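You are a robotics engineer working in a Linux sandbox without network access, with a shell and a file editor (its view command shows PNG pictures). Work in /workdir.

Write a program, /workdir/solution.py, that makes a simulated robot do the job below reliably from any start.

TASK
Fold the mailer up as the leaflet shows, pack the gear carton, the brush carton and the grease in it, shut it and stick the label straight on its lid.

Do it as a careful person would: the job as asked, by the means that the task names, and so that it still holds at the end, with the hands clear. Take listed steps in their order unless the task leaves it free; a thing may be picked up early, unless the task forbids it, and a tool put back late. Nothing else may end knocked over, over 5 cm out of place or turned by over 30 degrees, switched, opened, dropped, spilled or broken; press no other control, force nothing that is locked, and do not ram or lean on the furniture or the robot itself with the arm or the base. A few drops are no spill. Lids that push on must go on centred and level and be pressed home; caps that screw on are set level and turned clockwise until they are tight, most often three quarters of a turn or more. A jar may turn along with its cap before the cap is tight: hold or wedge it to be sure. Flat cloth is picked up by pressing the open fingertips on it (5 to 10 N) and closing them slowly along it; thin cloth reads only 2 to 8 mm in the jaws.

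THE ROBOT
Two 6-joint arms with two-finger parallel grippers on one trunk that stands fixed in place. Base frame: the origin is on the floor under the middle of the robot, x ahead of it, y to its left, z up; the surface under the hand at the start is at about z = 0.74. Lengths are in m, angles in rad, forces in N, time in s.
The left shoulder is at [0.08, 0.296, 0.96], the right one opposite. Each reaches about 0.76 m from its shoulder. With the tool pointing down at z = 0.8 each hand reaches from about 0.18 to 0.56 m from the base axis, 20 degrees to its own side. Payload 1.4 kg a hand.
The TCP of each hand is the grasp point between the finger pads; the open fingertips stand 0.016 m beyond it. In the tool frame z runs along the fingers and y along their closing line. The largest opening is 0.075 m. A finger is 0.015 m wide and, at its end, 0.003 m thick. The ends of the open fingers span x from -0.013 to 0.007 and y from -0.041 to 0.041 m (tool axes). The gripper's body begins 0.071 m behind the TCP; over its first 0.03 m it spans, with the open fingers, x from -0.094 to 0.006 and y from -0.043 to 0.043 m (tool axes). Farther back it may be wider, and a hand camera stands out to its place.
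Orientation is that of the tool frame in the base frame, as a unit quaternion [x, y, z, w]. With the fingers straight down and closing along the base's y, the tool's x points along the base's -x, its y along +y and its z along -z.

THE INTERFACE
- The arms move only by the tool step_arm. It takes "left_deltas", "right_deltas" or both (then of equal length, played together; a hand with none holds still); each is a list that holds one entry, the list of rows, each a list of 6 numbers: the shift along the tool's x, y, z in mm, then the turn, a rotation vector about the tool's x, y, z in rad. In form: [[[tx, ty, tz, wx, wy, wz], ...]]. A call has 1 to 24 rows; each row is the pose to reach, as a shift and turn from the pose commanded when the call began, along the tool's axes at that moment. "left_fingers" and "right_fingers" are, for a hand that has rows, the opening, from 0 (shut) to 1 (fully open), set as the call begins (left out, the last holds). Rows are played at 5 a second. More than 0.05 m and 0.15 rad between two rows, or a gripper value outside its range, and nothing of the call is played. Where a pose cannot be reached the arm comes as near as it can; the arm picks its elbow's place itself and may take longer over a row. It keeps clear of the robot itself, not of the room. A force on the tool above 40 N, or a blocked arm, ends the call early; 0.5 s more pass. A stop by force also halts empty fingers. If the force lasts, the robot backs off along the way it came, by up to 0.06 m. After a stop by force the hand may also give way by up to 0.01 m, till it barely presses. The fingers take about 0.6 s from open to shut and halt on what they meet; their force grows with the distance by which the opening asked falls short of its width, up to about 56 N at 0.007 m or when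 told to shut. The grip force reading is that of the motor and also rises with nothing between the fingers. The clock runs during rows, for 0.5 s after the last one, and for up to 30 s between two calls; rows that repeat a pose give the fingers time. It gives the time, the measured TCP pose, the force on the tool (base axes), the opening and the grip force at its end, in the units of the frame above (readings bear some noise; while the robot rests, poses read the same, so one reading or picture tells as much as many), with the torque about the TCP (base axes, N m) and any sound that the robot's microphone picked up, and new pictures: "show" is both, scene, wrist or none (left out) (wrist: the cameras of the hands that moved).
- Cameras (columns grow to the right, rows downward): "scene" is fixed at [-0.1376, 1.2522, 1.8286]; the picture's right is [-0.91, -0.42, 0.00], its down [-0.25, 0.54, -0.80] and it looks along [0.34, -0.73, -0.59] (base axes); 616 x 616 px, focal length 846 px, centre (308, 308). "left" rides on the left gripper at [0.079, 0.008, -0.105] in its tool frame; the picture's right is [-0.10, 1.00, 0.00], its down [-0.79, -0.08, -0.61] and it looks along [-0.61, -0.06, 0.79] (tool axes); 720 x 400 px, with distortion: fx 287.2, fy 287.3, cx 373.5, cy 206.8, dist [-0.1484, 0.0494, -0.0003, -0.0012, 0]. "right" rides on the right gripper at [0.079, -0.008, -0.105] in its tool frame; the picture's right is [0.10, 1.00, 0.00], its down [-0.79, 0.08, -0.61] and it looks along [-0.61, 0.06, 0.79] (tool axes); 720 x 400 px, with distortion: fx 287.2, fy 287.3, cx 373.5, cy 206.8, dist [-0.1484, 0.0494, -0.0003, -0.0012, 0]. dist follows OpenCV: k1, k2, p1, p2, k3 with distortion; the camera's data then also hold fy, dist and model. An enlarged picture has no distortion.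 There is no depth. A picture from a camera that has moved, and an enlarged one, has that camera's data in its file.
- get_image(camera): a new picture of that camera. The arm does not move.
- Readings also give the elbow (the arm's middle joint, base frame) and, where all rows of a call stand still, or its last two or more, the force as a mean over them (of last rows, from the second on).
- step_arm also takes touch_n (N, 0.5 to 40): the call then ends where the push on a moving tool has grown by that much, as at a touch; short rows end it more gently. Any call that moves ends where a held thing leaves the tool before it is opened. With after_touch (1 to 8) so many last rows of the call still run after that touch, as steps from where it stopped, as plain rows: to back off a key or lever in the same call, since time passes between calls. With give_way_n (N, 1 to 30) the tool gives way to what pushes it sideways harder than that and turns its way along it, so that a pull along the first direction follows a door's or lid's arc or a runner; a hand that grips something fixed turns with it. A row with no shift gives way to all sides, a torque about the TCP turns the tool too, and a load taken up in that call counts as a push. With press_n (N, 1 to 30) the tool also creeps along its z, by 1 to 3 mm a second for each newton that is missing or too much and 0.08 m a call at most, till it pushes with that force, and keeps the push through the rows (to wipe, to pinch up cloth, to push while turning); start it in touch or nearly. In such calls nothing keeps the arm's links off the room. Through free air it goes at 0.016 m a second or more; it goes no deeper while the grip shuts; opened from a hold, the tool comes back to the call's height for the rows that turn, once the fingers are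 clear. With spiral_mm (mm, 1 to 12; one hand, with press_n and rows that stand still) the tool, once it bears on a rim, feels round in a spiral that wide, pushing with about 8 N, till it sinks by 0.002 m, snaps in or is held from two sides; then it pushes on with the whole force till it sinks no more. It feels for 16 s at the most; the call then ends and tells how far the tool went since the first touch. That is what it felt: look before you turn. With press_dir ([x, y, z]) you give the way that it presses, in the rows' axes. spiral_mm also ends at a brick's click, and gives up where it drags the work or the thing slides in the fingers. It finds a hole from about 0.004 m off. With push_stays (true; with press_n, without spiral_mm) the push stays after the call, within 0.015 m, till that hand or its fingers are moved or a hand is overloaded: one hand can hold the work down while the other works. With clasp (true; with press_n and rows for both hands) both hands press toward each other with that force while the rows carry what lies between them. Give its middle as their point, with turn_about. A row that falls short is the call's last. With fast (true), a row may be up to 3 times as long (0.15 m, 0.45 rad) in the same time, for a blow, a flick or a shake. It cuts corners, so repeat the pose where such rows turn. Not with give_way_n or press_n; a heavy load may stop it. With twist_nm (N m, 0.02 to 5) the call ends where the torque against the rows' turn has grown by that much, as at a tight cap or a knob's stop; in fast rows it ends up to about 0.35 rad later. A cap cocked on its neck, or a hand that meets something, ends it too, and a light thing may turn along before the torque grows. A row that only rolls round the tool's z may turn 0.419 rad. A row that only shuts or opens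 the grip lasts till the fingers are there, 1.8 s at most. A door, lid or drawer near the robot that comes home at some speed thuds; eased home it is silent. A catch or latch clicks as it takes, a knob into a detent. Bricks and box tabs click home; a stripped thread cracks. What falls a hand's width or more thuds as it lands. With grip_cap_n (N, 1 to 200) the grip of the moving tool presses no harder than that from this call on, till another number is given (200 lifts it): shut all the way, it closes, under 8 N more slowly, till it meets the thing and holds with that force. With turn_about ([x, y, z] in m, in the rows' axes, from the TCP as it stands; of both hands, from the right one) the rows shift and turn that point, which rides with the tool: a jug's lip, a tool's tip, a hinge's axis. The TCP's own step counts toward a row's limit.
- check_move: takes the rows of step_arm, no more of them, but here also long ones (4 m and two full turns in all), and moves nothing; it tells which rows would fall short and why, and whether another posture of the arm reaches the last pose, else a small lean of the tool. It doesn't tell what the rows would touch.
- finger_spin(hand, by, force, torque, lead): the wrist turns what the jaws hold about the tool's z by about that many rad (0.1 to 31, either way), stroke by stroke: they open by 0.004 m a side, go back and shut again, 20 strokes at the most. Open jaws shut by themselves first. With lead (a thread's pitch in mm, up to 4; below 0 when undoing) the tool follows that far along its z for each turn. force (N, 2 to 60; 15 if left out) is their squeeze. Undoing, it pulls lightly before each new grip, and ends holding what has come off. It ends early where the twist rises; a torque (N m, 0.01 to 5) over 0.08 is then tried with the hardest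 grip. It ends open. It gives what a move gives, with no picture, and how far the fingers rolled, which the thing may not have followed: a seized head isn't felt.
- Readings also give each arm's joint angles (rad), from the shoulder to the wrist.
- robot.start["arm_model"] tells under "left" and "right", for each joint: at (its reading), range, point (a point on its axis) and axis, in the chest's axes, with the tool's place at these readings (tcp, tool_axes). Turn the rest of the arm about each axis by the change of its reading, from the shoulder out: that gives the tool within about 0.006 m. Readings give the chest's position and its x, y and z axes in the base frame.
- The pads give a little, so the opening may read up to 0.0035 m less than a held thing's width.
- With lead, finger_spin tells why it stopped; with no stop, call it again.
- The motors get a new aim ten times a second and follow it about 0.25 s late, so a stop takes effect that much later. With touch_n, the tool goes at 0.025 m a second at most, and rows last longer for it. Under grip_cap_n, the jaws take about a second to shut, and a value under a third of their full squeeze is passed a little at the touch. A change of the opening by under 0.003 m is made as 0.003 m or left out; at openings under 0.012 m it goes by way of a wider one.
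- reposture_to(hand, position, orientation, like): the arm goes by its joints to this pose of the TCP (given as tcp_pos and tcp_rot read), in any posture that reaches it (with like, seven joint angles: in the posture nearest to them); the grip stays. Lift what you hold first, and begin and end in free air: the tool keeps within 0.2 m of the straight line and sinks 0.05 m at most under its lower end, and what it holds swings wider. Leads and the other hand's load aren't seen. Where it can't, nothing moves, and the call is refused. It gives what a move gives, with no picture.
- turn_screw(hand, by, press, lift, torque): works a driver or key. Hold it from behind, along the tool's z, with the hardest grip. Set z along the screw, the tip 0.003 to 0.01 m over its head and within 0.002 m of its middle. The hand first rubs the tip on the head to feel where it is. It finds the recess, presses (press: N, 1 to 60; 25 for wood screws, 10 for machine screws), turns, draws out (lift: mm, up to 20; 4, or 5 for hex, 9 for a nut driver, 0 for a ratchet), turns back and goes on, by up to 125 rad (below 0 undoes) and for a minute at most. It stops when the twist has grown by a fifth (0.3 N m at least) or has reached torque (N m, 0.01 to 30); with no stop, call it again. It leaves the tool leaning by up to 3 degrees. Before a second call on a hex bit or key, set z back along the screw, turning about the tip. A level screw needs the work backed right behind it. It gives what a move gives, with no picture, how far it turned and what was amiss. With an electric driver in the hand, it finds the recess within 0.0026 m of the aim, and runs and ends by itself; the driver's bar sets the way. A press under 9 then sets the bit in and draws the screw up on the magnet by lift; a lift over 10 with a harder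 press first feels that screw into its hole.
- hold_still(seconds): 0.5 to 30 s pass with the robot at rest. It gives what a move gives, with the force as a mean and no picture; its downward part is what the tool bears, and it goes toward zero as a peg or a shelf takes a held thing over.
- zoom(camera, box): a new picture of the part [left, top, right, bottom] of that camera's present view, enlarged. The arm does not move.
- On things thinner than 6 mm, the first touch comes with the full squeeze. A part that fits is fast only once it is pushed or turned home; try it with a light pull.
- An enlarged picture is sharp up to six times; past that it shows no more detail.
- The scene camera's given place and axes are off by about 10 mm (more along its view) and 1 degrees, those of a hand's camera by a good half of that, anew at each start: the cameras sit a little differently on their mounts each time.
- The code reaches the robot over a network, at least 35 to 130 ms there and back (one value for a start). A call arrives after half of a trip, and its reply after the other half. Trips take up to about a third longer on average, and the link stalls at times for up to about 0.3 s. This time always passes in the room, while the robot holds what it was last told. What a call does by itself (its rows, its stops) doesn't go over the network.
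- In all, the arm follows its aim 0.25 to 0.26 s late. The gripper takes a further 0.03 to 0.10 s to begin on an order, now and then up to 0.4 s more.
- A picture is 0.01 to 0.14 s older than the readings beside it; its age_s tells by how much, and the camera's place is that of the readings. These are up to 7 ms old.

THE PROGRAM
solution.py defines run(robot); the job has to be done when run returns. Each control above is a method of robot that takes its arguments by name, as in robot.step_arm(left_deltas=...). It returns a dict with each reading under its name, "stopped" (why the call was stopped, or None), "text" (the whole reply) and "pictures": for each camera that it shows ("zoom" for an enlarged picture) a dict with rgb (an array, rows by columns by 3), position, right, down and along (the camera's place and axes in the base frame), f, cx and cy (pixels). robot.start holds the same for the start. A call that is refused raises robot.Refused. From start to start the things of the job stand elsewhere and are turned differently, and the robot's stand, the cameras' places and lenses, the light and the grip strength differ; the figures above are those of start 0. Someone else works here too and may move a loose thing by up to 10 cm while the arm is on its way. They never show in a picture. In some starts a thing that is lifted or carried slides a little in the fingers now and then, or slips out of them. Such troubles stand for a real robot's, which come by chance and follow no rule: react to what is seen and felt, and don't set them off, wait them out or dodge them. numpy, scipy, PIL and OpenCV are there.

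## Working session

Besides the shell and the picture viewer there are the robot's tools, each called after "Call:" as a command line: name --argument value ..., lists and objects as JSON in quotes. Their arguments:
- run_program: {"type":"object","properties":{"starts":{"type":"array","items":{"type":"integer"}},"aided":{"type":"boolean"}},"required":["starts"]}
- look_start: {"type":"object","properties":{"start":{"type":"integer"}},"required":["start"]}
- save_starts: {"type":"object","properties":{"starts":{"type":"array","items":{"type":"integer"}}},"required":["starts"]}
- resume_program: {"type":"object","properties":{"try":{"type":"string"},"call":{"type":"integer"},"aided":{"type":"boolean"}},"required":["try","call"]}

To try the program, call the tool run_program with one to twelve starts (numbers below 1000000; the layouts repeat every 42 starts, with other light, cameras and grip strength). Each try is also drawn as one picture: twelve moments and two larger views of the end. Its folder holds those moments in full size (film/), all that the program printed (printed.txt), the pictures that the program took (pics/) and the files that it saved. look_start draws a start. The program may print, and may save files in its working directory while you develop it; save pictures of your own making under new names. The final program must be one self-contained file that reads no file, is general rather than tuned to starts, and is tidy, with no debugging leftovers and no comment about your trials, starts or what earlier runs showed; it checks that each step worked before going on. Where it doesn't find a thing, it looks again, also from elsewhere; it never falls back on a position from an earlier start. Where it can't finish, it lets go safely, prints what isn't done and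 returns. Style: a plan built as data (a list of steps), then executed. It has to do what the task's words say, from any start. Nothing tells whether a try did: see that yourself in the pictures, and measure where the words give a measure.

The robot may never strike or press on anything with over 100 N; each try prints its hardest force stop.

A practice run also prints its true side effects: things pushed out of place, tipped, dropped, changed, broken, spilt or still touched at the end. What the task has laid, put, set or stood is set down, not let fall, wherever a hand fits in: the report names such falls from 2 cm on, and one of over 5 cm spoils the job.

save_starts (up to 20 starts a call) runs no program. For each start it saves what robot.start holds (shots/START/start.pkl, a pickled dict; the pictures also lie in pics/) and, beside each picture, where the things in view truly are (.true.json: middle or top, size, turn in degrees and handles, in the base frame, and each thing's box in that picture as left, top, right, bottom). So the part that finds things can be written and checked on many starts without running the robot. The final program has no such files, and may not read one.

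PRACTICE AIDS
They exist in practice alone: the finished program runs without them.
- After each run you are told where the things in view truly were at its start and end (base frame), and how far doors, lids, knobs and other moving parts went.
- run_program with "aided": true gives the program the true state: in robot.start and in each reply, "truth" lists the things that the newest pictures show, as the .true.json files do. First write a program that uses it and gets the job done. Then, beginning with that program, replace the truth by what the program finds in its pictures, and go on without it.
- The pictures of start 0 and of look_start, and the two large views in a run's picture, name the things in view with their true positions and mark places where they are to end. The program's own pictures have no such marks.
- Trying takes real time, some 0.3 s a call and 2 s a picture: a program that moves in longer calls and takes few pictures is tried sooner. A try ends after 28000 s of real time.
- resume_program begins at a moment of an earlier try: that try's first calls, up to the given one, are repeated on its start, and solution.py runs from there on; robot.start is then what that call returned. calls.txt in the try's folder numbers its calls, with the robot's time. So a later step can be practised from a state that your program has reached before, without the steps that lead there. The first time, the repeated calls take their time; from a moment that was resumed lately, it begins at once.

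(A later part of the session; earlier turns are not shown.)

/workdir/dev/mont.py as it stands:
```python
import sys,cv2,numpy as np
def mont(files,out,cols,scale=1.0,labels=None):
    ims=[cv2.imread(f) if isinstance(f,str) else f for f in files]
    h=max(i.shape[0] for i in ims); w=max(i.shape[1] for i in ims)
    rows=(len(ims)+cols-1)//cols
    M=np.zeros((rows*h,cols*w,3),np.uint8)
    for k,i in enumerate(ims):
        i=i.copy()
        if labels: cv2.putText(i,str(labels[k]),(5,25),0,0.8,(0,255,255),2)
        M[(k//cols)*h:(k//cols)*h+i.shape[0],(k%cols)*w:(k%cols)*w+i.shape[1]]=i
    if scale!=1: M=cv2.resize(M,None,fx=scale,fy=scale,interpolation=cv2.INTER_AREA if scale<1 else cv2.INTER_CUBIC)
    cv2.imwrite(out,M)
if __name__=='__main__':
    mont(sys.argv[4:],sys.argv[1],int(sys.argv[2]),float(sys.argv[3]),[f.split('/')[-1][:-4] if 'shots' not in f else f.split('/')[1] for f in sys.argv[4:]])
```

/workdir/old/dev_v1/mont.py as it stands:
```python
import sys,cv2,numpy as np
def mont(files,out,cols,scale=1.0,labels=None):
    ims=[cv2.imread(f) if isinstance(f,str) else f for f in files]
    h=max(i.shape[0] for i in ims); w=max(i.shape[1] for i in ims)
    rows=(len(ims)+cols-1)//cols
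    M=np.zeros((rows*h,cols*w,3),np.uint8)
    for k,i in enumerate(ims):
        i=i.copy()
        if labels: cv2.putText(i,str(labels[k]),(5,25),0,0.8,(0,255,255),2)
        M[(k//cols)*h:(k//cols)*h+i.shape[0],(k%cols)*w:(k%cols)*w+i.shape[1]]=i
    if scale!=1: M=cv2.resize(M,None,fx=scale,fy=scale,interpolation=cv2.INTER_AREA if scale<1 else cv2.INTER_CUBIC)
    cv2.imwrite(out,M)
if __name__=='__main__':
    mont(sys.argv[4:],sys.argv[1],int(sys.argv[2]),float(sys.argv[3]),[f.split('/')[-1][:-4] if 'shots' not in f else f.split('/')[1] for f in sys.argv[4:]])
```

View /tmp/inside.png

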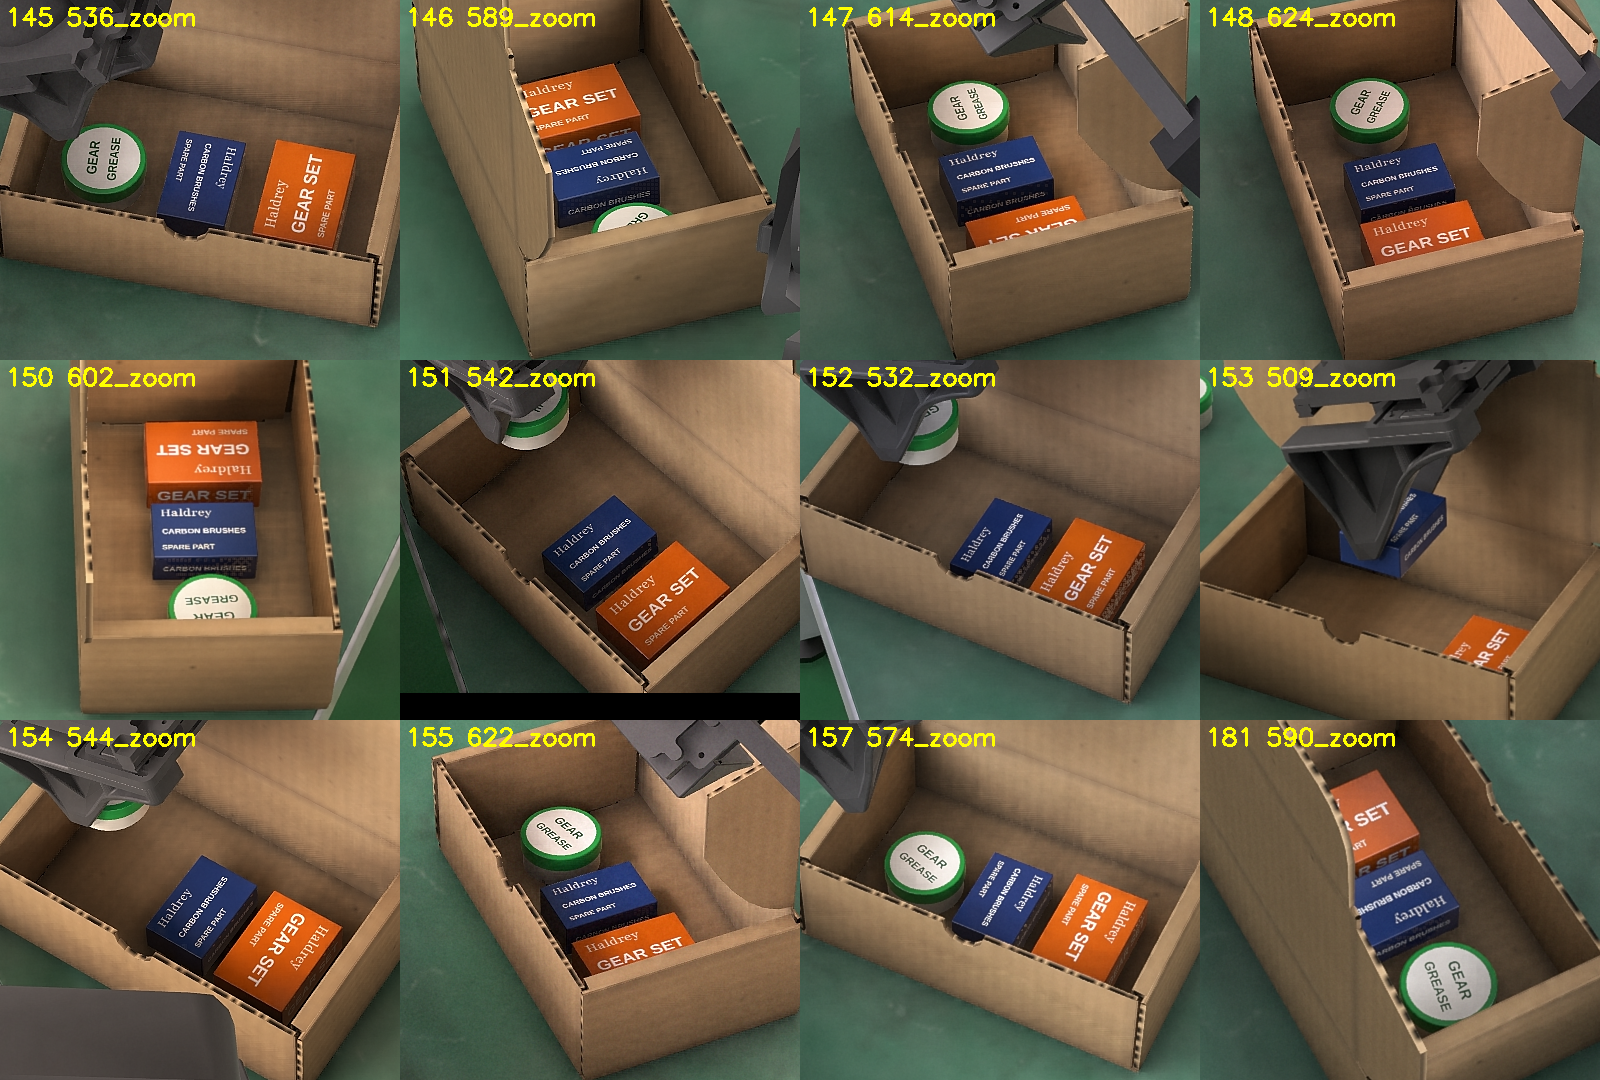

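View /tmp/ends.png

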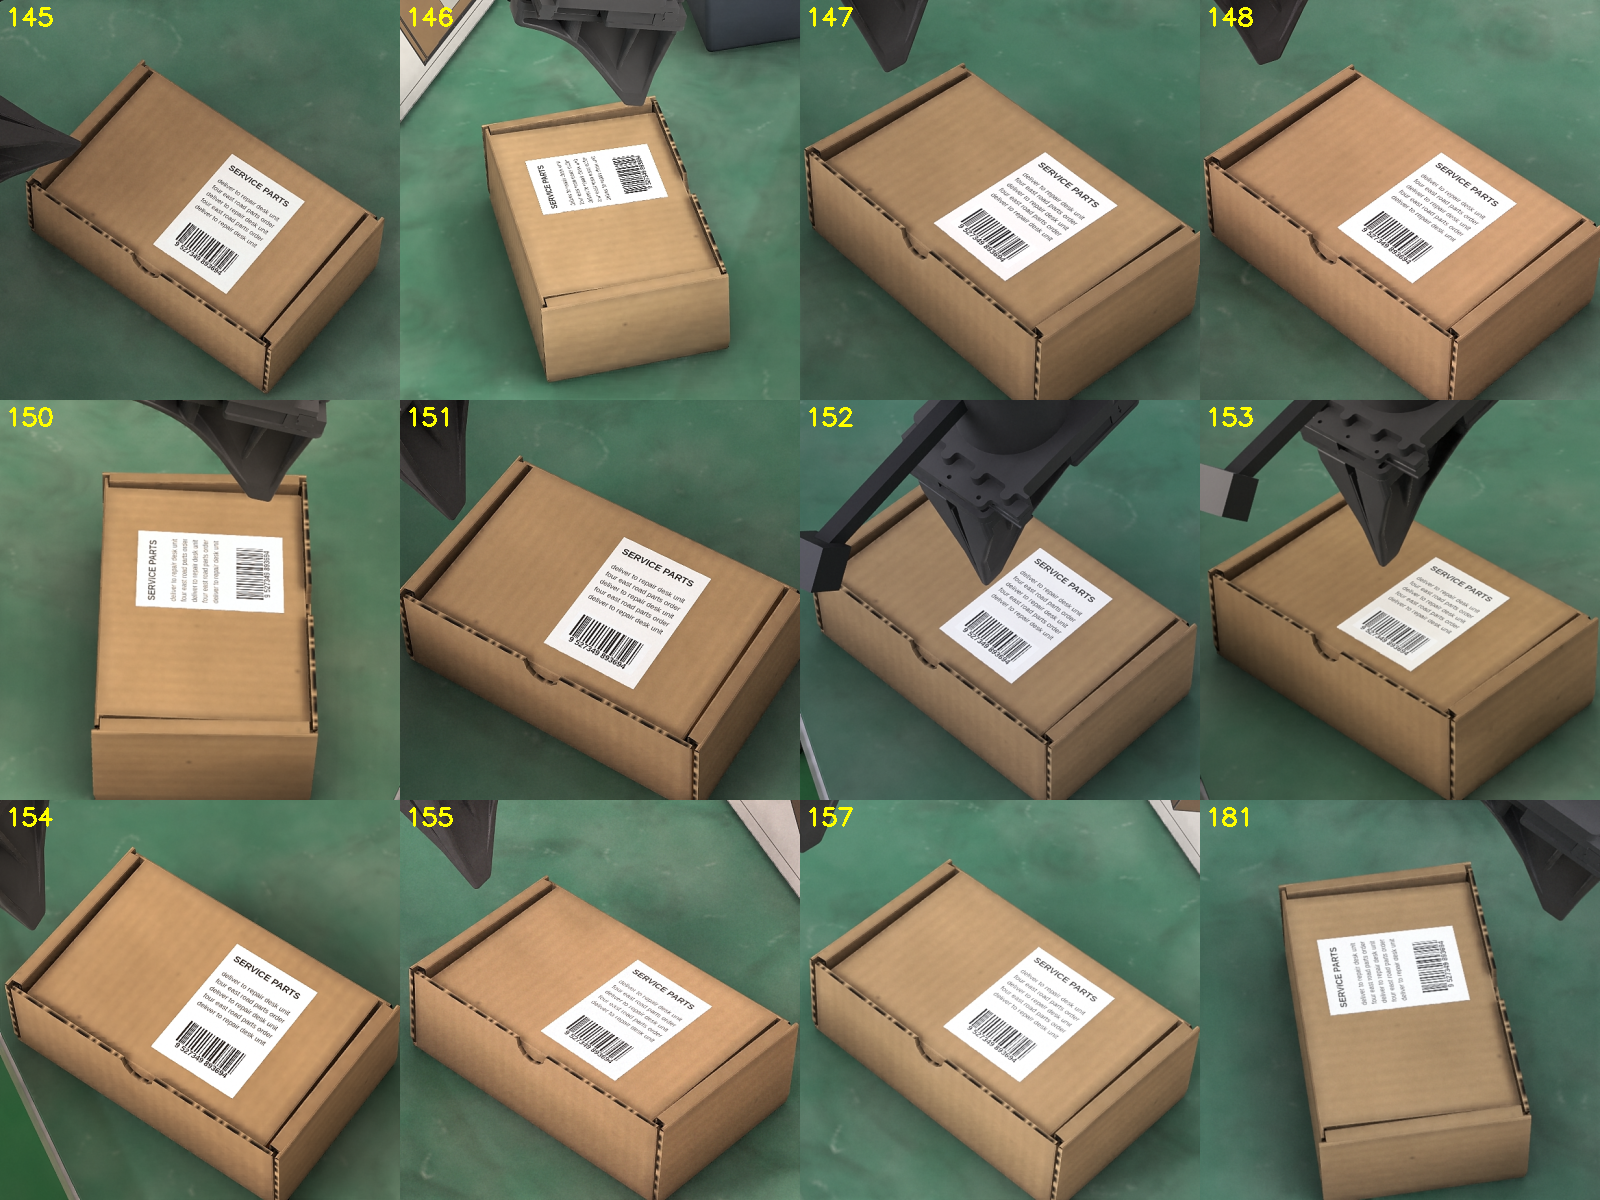

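```bash
cd /workdir; for s in 151 152 153 154; do ls runs/094_start$s/pics | awk -F_ '$1>500 && $1<620' | tr '\n' ' '; echo; done; head -5 runs/094_start146/calls.txt; grep -n -i 'stop' runs/094_start146/calls.txt | head; ls runs/094_start150/pics | tr '\n' ' '
```

```text
501_left.json 501_left.png 502_zoom.json 502_zoom.png 509_left.json 509_left.png 513_left.json 513_left.png 522_left.json 522_left.png 523_zoom.json 523_zoom.png 530_left.json 530_left.png 534_left.json 534_left.png 541_left.json 541_left.png 542_zoom.json 542_zoom.png 549_left.json 549_left.png 554_right.json 554_right.png 555_zoom.json 555_zoom.png 564_left.json 564_left.png 565_zoom.json 565_zoom.png 566_right.json 566_right.png 570_left.json 570_left.png 571_zoom.json 571_zoom.png 572_right.json 572_right.png 578_left.json 578_left.png 579_zoom.json 579_zoom.png 585_right.json 585_right.png 586_zoom.json 586_zoom.png 587_left.json 587_left.png 595_right.json 595_right.png 596_zoom.json 596_zoom.png 597_left.json 597_left.png 604_right.json 604_right.png 605_zoom.json 605_zoom.png 612_left.json 612_left.png 613_zoom.json 613_zoom.png 614_right.json 614_right.png 
509_left.json 509_left.png 510_zoom.json 510_zoom.png 517_left.json 517_left.png 522_left.json 522_left.png 531_left.json 531_left.png 532_zoom.json 532_zoom.png 538_left.json 538_left.png 540_left.json 540_left.png 541_zoom.json 541_zoom.png 549_right.json 549_right.png 550_zoom.json 550_zoom.png 551_left.json 551_left.png 556_left.json 556_left.png 557_zoom.json 557_zoom.png 564_right.json 564_right.png 565_zoom.json 565_zoom.png 566_left.json 566_left.png 573_right.json 573_right.png 574_zoom.json 574_zoom.png 575_left.json 575_left.png 580_right.json 580_right.png 581_zoom.json 581_zoom.png 587_left.json 587_left.png 588_zoom.json 588_zoom.png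 589_right.json 589_right.png 600_left.json 600_left.png 601_zoom.json 601_zoom.png 602_right.json 602_right.png 608_left.json 608_left.png 609_zoom.json 609_zoom.png 610_right.json 610_right.png 616_left.json 616_left.png 617_zoom.json 617_zoom.png 
508_left.json 508_left.png 509_zoom.json 509_zoom.png 515_left.json 515_left.png 519_left.json 519_left.png 526_left.json 526_left.png 527_zoom.json 527_zoom.png 534_left.json 534_left.png 536_left.json 536_left.png 537_zoom.json 537_zoom.png 545_right.json 545_right.png 546_zoom.json 546_zoom.png 547_left.json 547_left.png 552_left.json 552_left.png 553_zoom.json 553_zoom.png 559_right.json 559_right.png 560_zoom.json 560_zoom.png 561_left.json 561_left.png 571_right.json 571_right.png 572_zoom.json 572_zoom.png 573_left.json 573_left.png 578_right.json 578_right.png 579_zoom.json 579_zoom.png 585_left.json 585_left.png 586_zoom.json 586_zoom.png 587_right.json 587_right.png 598_left.json 598_left.png 599_zoom.json 599_zoom.png 600_right.json 600_right.png 607_left.json 607_left.png 608_zoom.json 608_zoom.png 609_right.json 609_right.png 614_left.json 614_left.png 615_zoom.json 615_zoom.png 
503_left.json 503_left.png 504_zoom.json 504_zoom.png 511_left.json 511_left.png 515_left.json 515_left.png 524_left.json 524_left.png 525_zoom.json 525_zoom.png 532_left.json 532_left.png 536_left.json 536_left.png 543_left.json 543_left.png 544_zoom.json 544_zoom.png 552_left.json 552_left.png 555_left.json 555_left.png 556_zoom.json 556_zoom.png 566_right.json 566_right.png 567_zoom.json 567_zoom.png 568_left.json 568_left.png 572_right.json 572_right.png 573_zoom.json 573_zoom.png 574_left.json 574_left.png 582_left.json 582_left.png 583_zoom.json 583_zoom.png 590_right.json 590_right.png 591_zoom.json 591_zoom.png 592_left.json 592_left.png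 602_right.json 602_right.png 603_zoom.json 603_zoom.png 604_left.json 604_left.png 609_right.json 609_right.png 610_zoom.json 610_zoom.png 617_left.json 617_left.png 618_zoom.json 618_zoom.png 619_right.json 619_right.png 
1 4.9 s step_arm
2 9.0 s step_arm
3 10.2 s hold_still
4 10.3 s get_image
5 10.5 s zoom
000_left.json 000_left.png 000_right.json 000_right.png 000_scene.json 000_scene.png 005_scene.json 005_scene.png 006_zoom.json 006_zoom.png 007_scene.json 007_scene.png 011_left.json 011_left.png 015_left.json 015_left.png 017_left.json 017_left.png 020_left.json 020_left.png 022_left.json 022_left.png 025_left.json 025_left.png 027_left.json 027_left.png 030_left.json 030_left.png 033_left.json 033_left.png 036_left.json 036_left.png 038_left.json 038_left.png 042_left.json 042_left.png 048_right.json 048_right.png 052_right.json 052_right.png 054_right.json 054_right.png 057_right.json 057_right.png 061_right.json 061_right.png 065_right.json 065_right.png 067_right.json 067_right.png 070_right.json 070_right.png 072_right.json 072_right.png 075_right.json 075_right.png 077_right.json 077_right.png 080_right.json 080_right.png 083_scene.json 083_scene.png 087_left.json 087_left.png 101_left.json 101_left.png 115_right.json 115_right.png 116_zoom.json 116_zoom.png 131_left.json 131_left.png 132_zoom.json 132_zoom.png 133_right.json 133_right.png 155_left.json 155_left.png 156_zoom.json 156_zoom.png 157_right.json 157_right.png 164_left.json 164_left.png 165_zoom.json 165_zoom.png 166_right.json 166_right.png 174_left.json 174_left.png 175_zoom.json 175_zoom.png 195_right.json 195_right.png 196_zoom.json 196_zoom.png 197_left.json 197_left.png 205_right.json 205_right.png 206_zoom.json 206_zoom.png 218_left.json 218_left.png 219_zoom.json 219_zoom.png 220_right.json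 220_right.png 228_left.json 228_left.png 229_zoom.json 229_zoom.png 249_right.json 249_right.png 250_zoom.json 250_zoom.png 251_left.json 251_left.png 255_right.json 255_right.png 256_zoom.json 256_zoom.png 275_left.json 275_left.png 276_zoom.json 276_zoom.png 277_right.json 277_right.png 282_left.json 282_left.png 283_zoom.json 283_zoom.png 293_right.json 293_right.png 294_zoom.json 294_zoom.png 295_left.json 295_left.png 305_right.json 305_right.png 306_zoom.json 306_zoom.png 307_left.json 307_left.png 321_right.json 321_right.png 322_zoom.json 322_zoom.png 323_left.json 323_left.png 333_right.json 333_right.png 334_zoom.json 334_zoom.png 335_left.json 335_left.png 342_right.json 342_right.png 343_zoom.json 343_zoom.png 353_left.json 353_left.png 354_zoom.json 354_zoom.png 355_right.json 355_right.png 364_left.json 364_left.png 365_zoom.json 365_zoom.png 366_right.json 366_right.png 374_left.json 374_left.png 375_zoom.json 375_zoom.png 376_right.json 376_right.png 383_left.json 383_left.png 384_zoom.json 384_zoom.png 385_right.json 385_right.png 398_left.json 398_left.png 399_zoom.json 399_zoom.png 400_right.json 400_right.png 407_left.json 407_left.png 408_zoom.json 408_zoom.png 409_right.json 409_right.png 434_left.json 434_left.png 435_zoom.json 435_zoom.png 436_right.json 436_right.png 444_left.json 444_left.png 445_zoom.json 445_zoom.png 452_right.json 452_right.png 453_zoom.json 453_zoom.png 454_left.json 454_left.png 467_right.json 467_right.png 468_zoom.json 468_zoom.png 469_left.json 469_left.png 491_right.json 491_right.png 492_zoom.json 492_zoom.png 493_left.json 493_left.png 502_right.json 502_right.png 503_zoom.json 503_zoom.png 512_left.json 512_left.png 513_zoom.json 513_zoom.png 514_right.json 514_right.png 522_left.json 522_left.png 532_left.json 532_left.png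 533_zoom.json 533_zoom.png 540_left.json 540_left.png 544_left.json 544_left.png 554_left.json 554_left.png 555_zoom.json 555_zoom.png 557_left.json 557_left.png 560_left.json 560_left.png 568_left.json 568_left.png 569_zoom.json 569_zoom.png 577_left.json 577_left.png 581_left.json 581_left.png 588_left.json 588_left.png 589_zoom.json 589_zoom.png 595_left.json 595_left.png 601_right.json 601_right.png 602_zoom.json 602_zoom.png 612_left.json 612_left.png 613_zoom.json 613_zoom.png 614_right.json 614_right.png 619_left.json 619_left.png 620_zoom.json 620_zoom.png 626_right.json 626_right.png 627_zoom.json 627_zoom.png 628_left.json 628_left.png 636_right.json 636_right.png 637_zoom.json 637_zoom.png 638_left.json 638_left.png 644_right.json 644_right.png 645_zoom.json 645_zoom.png 651_left.json 651_left.png 652_zoom.json 652_zoom.png 653_right.json 653_right.png 660_left.json 660_left.png 661_zoom.json 661_zoom.png 662_right.json 662_right.png 669_left.json 669_left.png 670_zoom.json 670_zoom.png 671_right.json 671_right.png 677_left.json 677_left.png 678_zoom.json 678_zoom.png 684_left.json 684_left.png 685_zoom.json 685_zoom.png 687_right.json 687_right.png 688_zoom.json 688_zoom.png 699_left.json 699_left.png 700_zoom.json 700_zoom.png 701_right.json 701_right.png 716_left.json 716_left.png 717_zoom.json 717_zoom.png 718_right.json 718_right.png 721_left.json 721_left.png 722_zoom.json 722_zoom.png 729_left.json 729_left.png 730_zoom.json 730_zoom.png 732_right.json 732_right.png 733_zoom.json 733_zoom.png 742_left.json 742_left.png 743_zoom.json 743_zoom.png 748_right.json 748_right.png 759_right.json 759_right.png 761_right.json 761_right.png 762_zoom.json 762_zoom.png 779_right.json 779_right.png 780_zoom.json 780_zoom.png 800_right.json 800_right.png 801_zoom.json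 801_zoom.png 802_zoom.json 802_zoom.png 
```

```bash
cd /workdir/runs; python3 ../dev/mont.py /tmp/a.png 3 0.75 094_start151/pics/549_left.png 094_start152/pics/538_left.png 094_start153/pics/534_left.png 094_start154/pics/552_left.png 094_start150/pics/544_left.png 094_start150/pics/554_left.png 094_start150/pics/557_left.png 094_start150/pics/560_left.png 094_start150/pics/568_left.png; ls 094_start146/pics | grep png | awk -F_ '$1>440 && $1<530' | tr '\n' ' '; sed -n '544,556p' 094_start150/calls.txt
```

```text
446_left.png 447_zoom.png 455_right.png 456_zoom.png 457_left.png 469_right.png 470_zoom.png 471_left.png 496_left.png 497_zoom.png 501_right.png 502_zoom.png 512_left.png 513_zoom.png 514_right.png 522_left.png 544 1201.8 s step_arm
545 1205.9 s step_arm
546 1210.0 s step_arm
547 1213.8 s step_arm
548 1213.9 s get_image
549 1214.0 s zoom
550 1215.7 s step_arm
551 1217.1 s step_arm
552 1219.0 s step_arm
553 1220.6 s step_arm
554 1224.5 s step_arm
555 1226.1 s step_arm
556 1231.4 s step_arm
```

View /tmp/a.png

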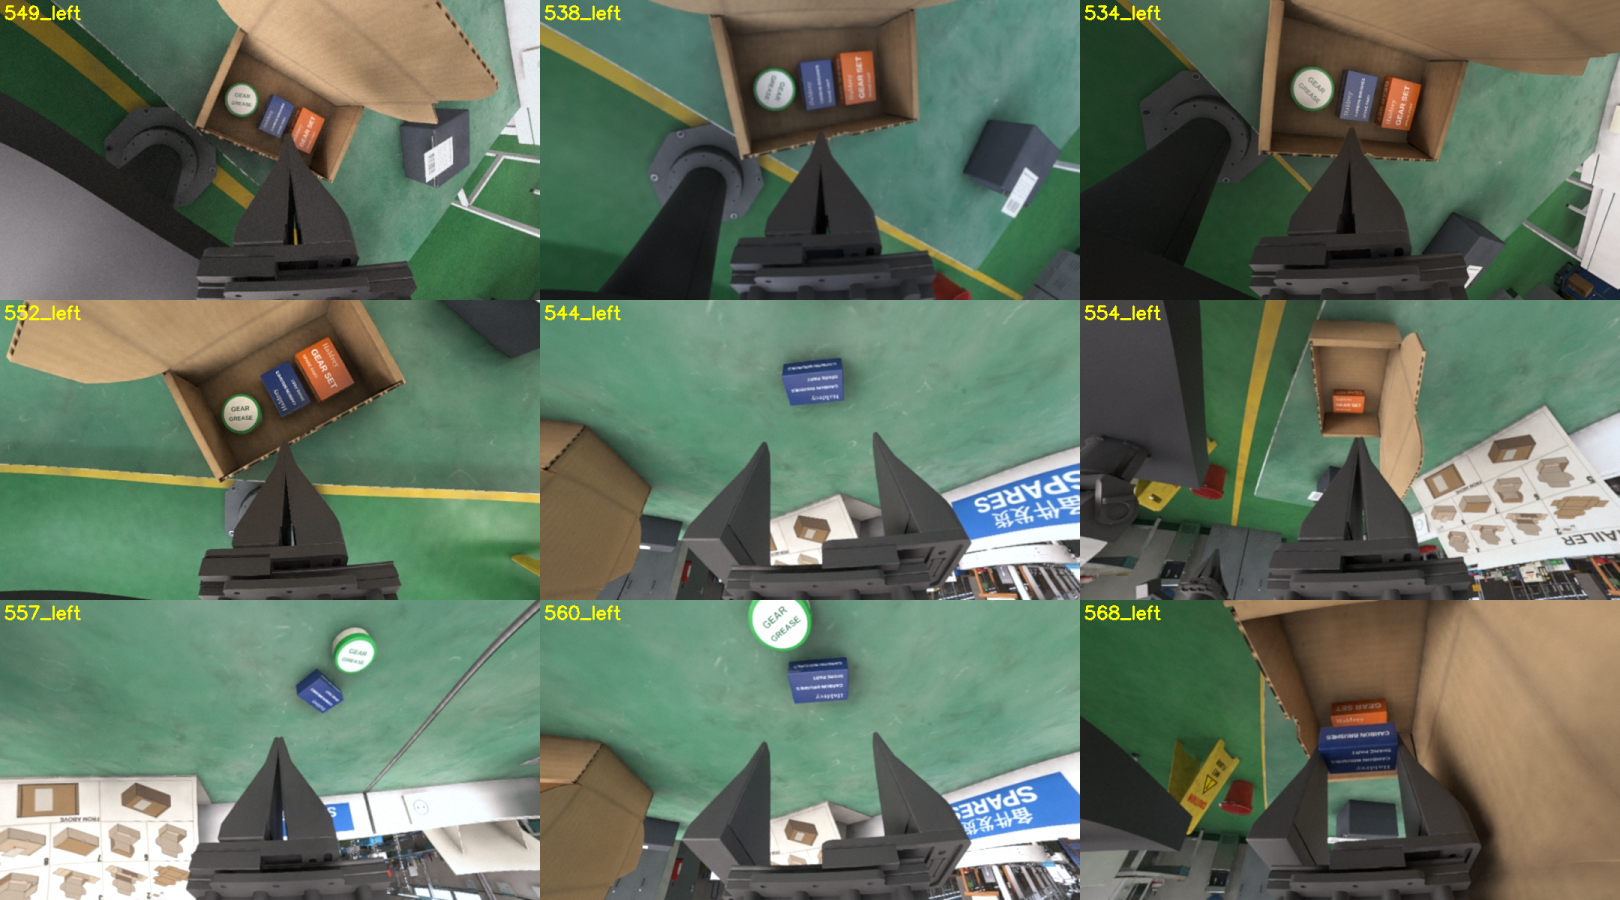

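```bash
cd /workdir/runs; python3 ../dev/mont.py /tmp/a.png 3 0.75 094_start146/pics/{455_right,456_zoom,457_left,469_right,470_zoom,471_left,496_left,497_zoom,502_zoom}.png; sed -n '425,465p' 094_start146/calls.txt | tr '\n' ';'; grep -n 'def lock_side_moves' -A45 ../src/g_moves.py
```

```text
425 1009.7 s step_arm;426 1011.8 s step_arm;427 1013.6 s step_arm;428 1015.0 s step_arm;429 1017.0 s step_arm;430 1018.5 s step_arm;431 1019.7 s step_arm;432 1020.7 s step_arm;433 1022.3 s step_arm;434 1023.8 s step_arm;435 1025.2 s step_arm;436 1026.7 s step_arm;437 1027.7 s step_arm;438 1028.8 s step_arm;439 1029.8 s step_arm;440 1033.2 s step_arm;441 1036.2 s step_arm;442 1037.3 s step_arm;443 1038.7 s step_arm;444 1040.6 s step_arm;445 1044.2 s step_arm;446 1044.3 s get_image;447 1044.5 s zoom;448 1050.1 s step_arm;449 1053.9 s step_arm;450 1057.3 s step_arm;451 1057.5 s get_image;452 1057.6 s zoom;453 1059.3 s step_arm;454 1060.8 s step_arm;455 1062.6 s step_arm;456 1064.2 s step_arm;457 1069.2 s step_arm;458 1070.8 s step_arm;459 1076.3 s step_arm;460 1081.6 s step_arm;461 1081.7 s get_image;462 1081.9 s zoom;463 1082.0 s get_image;464 1084.9 s step_arm;465 1086.3 s step_arm;181:def lock_side_moves(angles):
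182-    """The fingers shut gently on the rolled wall, so that its tabs drop into their slots."""
183-    roll, grip = angles["right top"] + angles["right inner"], astride(12)
184-    if angles["right outer"] > 75 and roll > 110:
185-        moves = [Move({WORKER: [raised(grip, 95), raised(grip, 50)]}, fingers={WORKER: 0.036}, grip_cap_n=200),
186-                 Move({WORKER: grip}, 0.008)]
187-    else:
188-        moves = roll_flap_moves(angles) if roll < 95 else catch_roll_moves(angles)
189-        moves += [Move({WORKER: rolling(*stage)}, 0.005, {WORKER: stage[1] * MM})
190-                  for stage in ((120, 48, 195), (138, 42, 200), (152, 36, 206))]
191-        moves += [Move({WORKER: (astride(27), press(1))}, 0.003, {WORKER: 0.027})]
192-    return moves + [Move({WORKER: (astride(23), press(1))}, 0.003, {WORKER: 0.023}),
193-                    Move({WORKER: (astride(19), press(1))}, 0.003, {WORKER: 0.019}, ROLLED, clicks=2),
194-                    Move({WORKER: astride(14)}, 0.003, {WORKER: 0.014}, clicks=2),
195-                    Move({WORKER: (grip, press(2))}, fingers={WORKER: 0.0}, clicks=2, grip_cap_n=20, rest=4)] \
196-        + [Move({WORKER: (astride(12, -roll), press(4))}, 0.004, clicks=2) for roll in (4, 8, 12)] \
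197-        + [Move({WORKER: grip}, 0.01, {WORKER: 0.024}, grip_cap_n=200, rest=2),
198-           Move({WORKER: [raised(grip, 54), raised(grip, 80)]}, 0.015)]
199-
200-
201-def click_side_moves():
202-    """A press on the top of the rolled wall drives its tabs home."""
203-    top = hand_at(87.5, 0, 62, (0, 38, 0), CORNER)
204-    return [Move({WORKER: [raised(top, 45), raised(top, 8)]}, 0.012, {WORKER: 0.003}, exact=True, rest=3),
205-            Move({WORKER: top}, 0.003)] \
206-        + [Move({WORKER: (top, press(force))}, 0.005, clicks=2, rest=2) for force in (5, 9)] \
207-        + [Move({WORKER: [raised(top, 4), raised(top, 50)]}, 0.02)]
208-
209-
210-# ---------------------------------------------------------------- packing
211-
212-def opening_for(width):
213-    return min(width + 0.032, 0.075)
214-
215-
216-def hover_move(grasp, width):
217-    return Move({WORKER: raised(grasp, 70)}, fingers={WORKER: opening_for(width)}, grip_cap_n=200, rest=2)
218-
219-
220-def pick_moves(grasp, width):
221-    return [Move({WORKER: raised(grasp, 35)}, rest=0), Move({WORKER: grasp}, 0.008, free=True),
222-            Move({WORKER: grasp}, fingers={WORKER: 0.0}, span=(width - 0.007, width + 0.003), grip_cap_n=18, rest=6),
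223-            Move({WORKER: [raised(grasp, 15), raised(grasp, 35)]}, 0.015, span=(width - 0.007, width + 0.003), carrying=True)]
224-
225-
226-def put_moves(grasp, width, rise):
```

View /tmp/a.png

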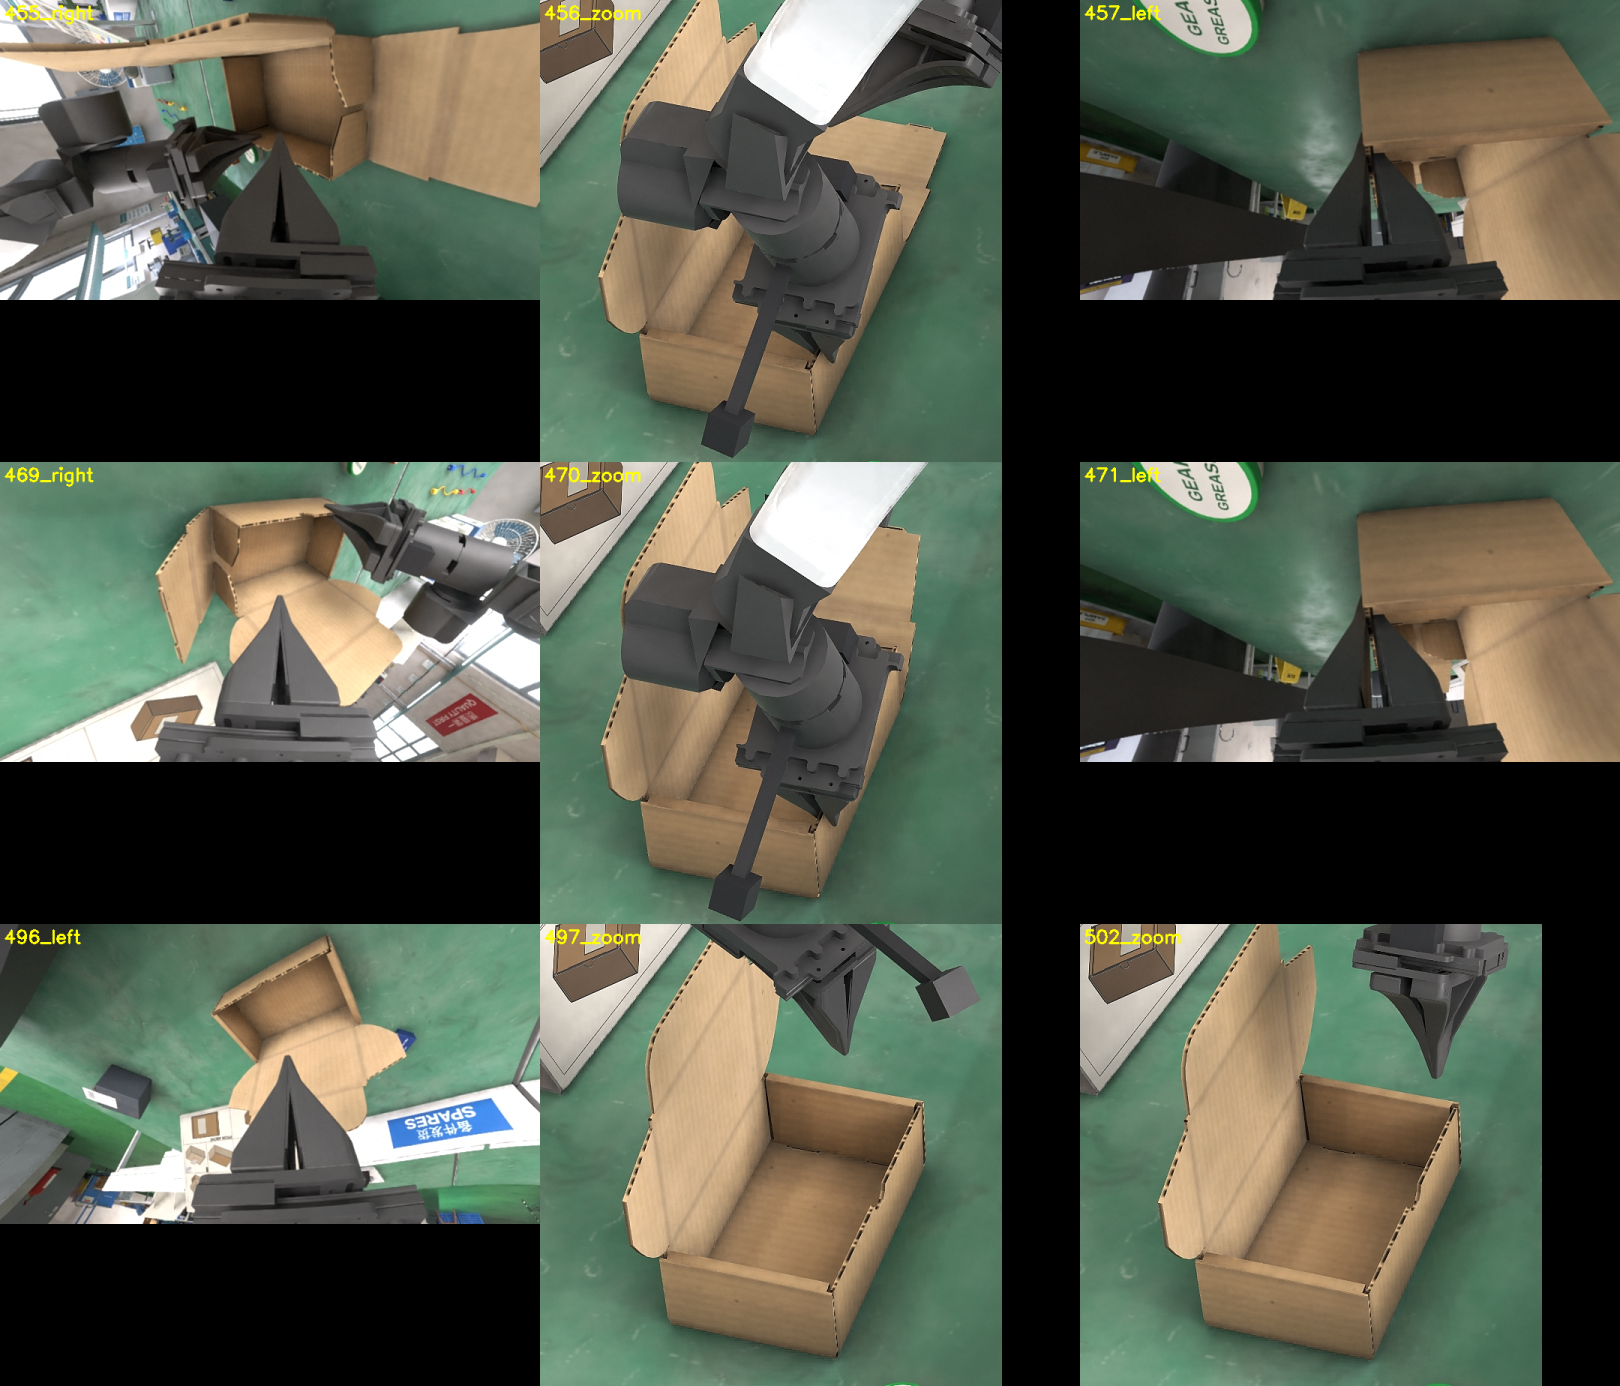

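```bash
cd /workdir; ls runs | sed 's/.*start//' | sort -n | uniq | tr '\n' ' '; cmp solution.py <(cat old/src_v12/*.py) && echo same; df -h /workdir | tail -1
```

```text
0 1 2 3 4 5 6 7 8 9 10 11 12 13 14 15 17 20 21 23 25 26 29 30 32 33 34 36 38 41 47 52 56 58 60 61 64 65 66 69 70 72 73 75 77 80 87 88 92 93 96 101 109 116 120 121 123 124 126 127 128 130 132 133 134 137 139 141 142 144 145 146 147 148 150 151 152 153 154 155 157 181 same
/dev/vda        252G   18G   64G  22% /
```

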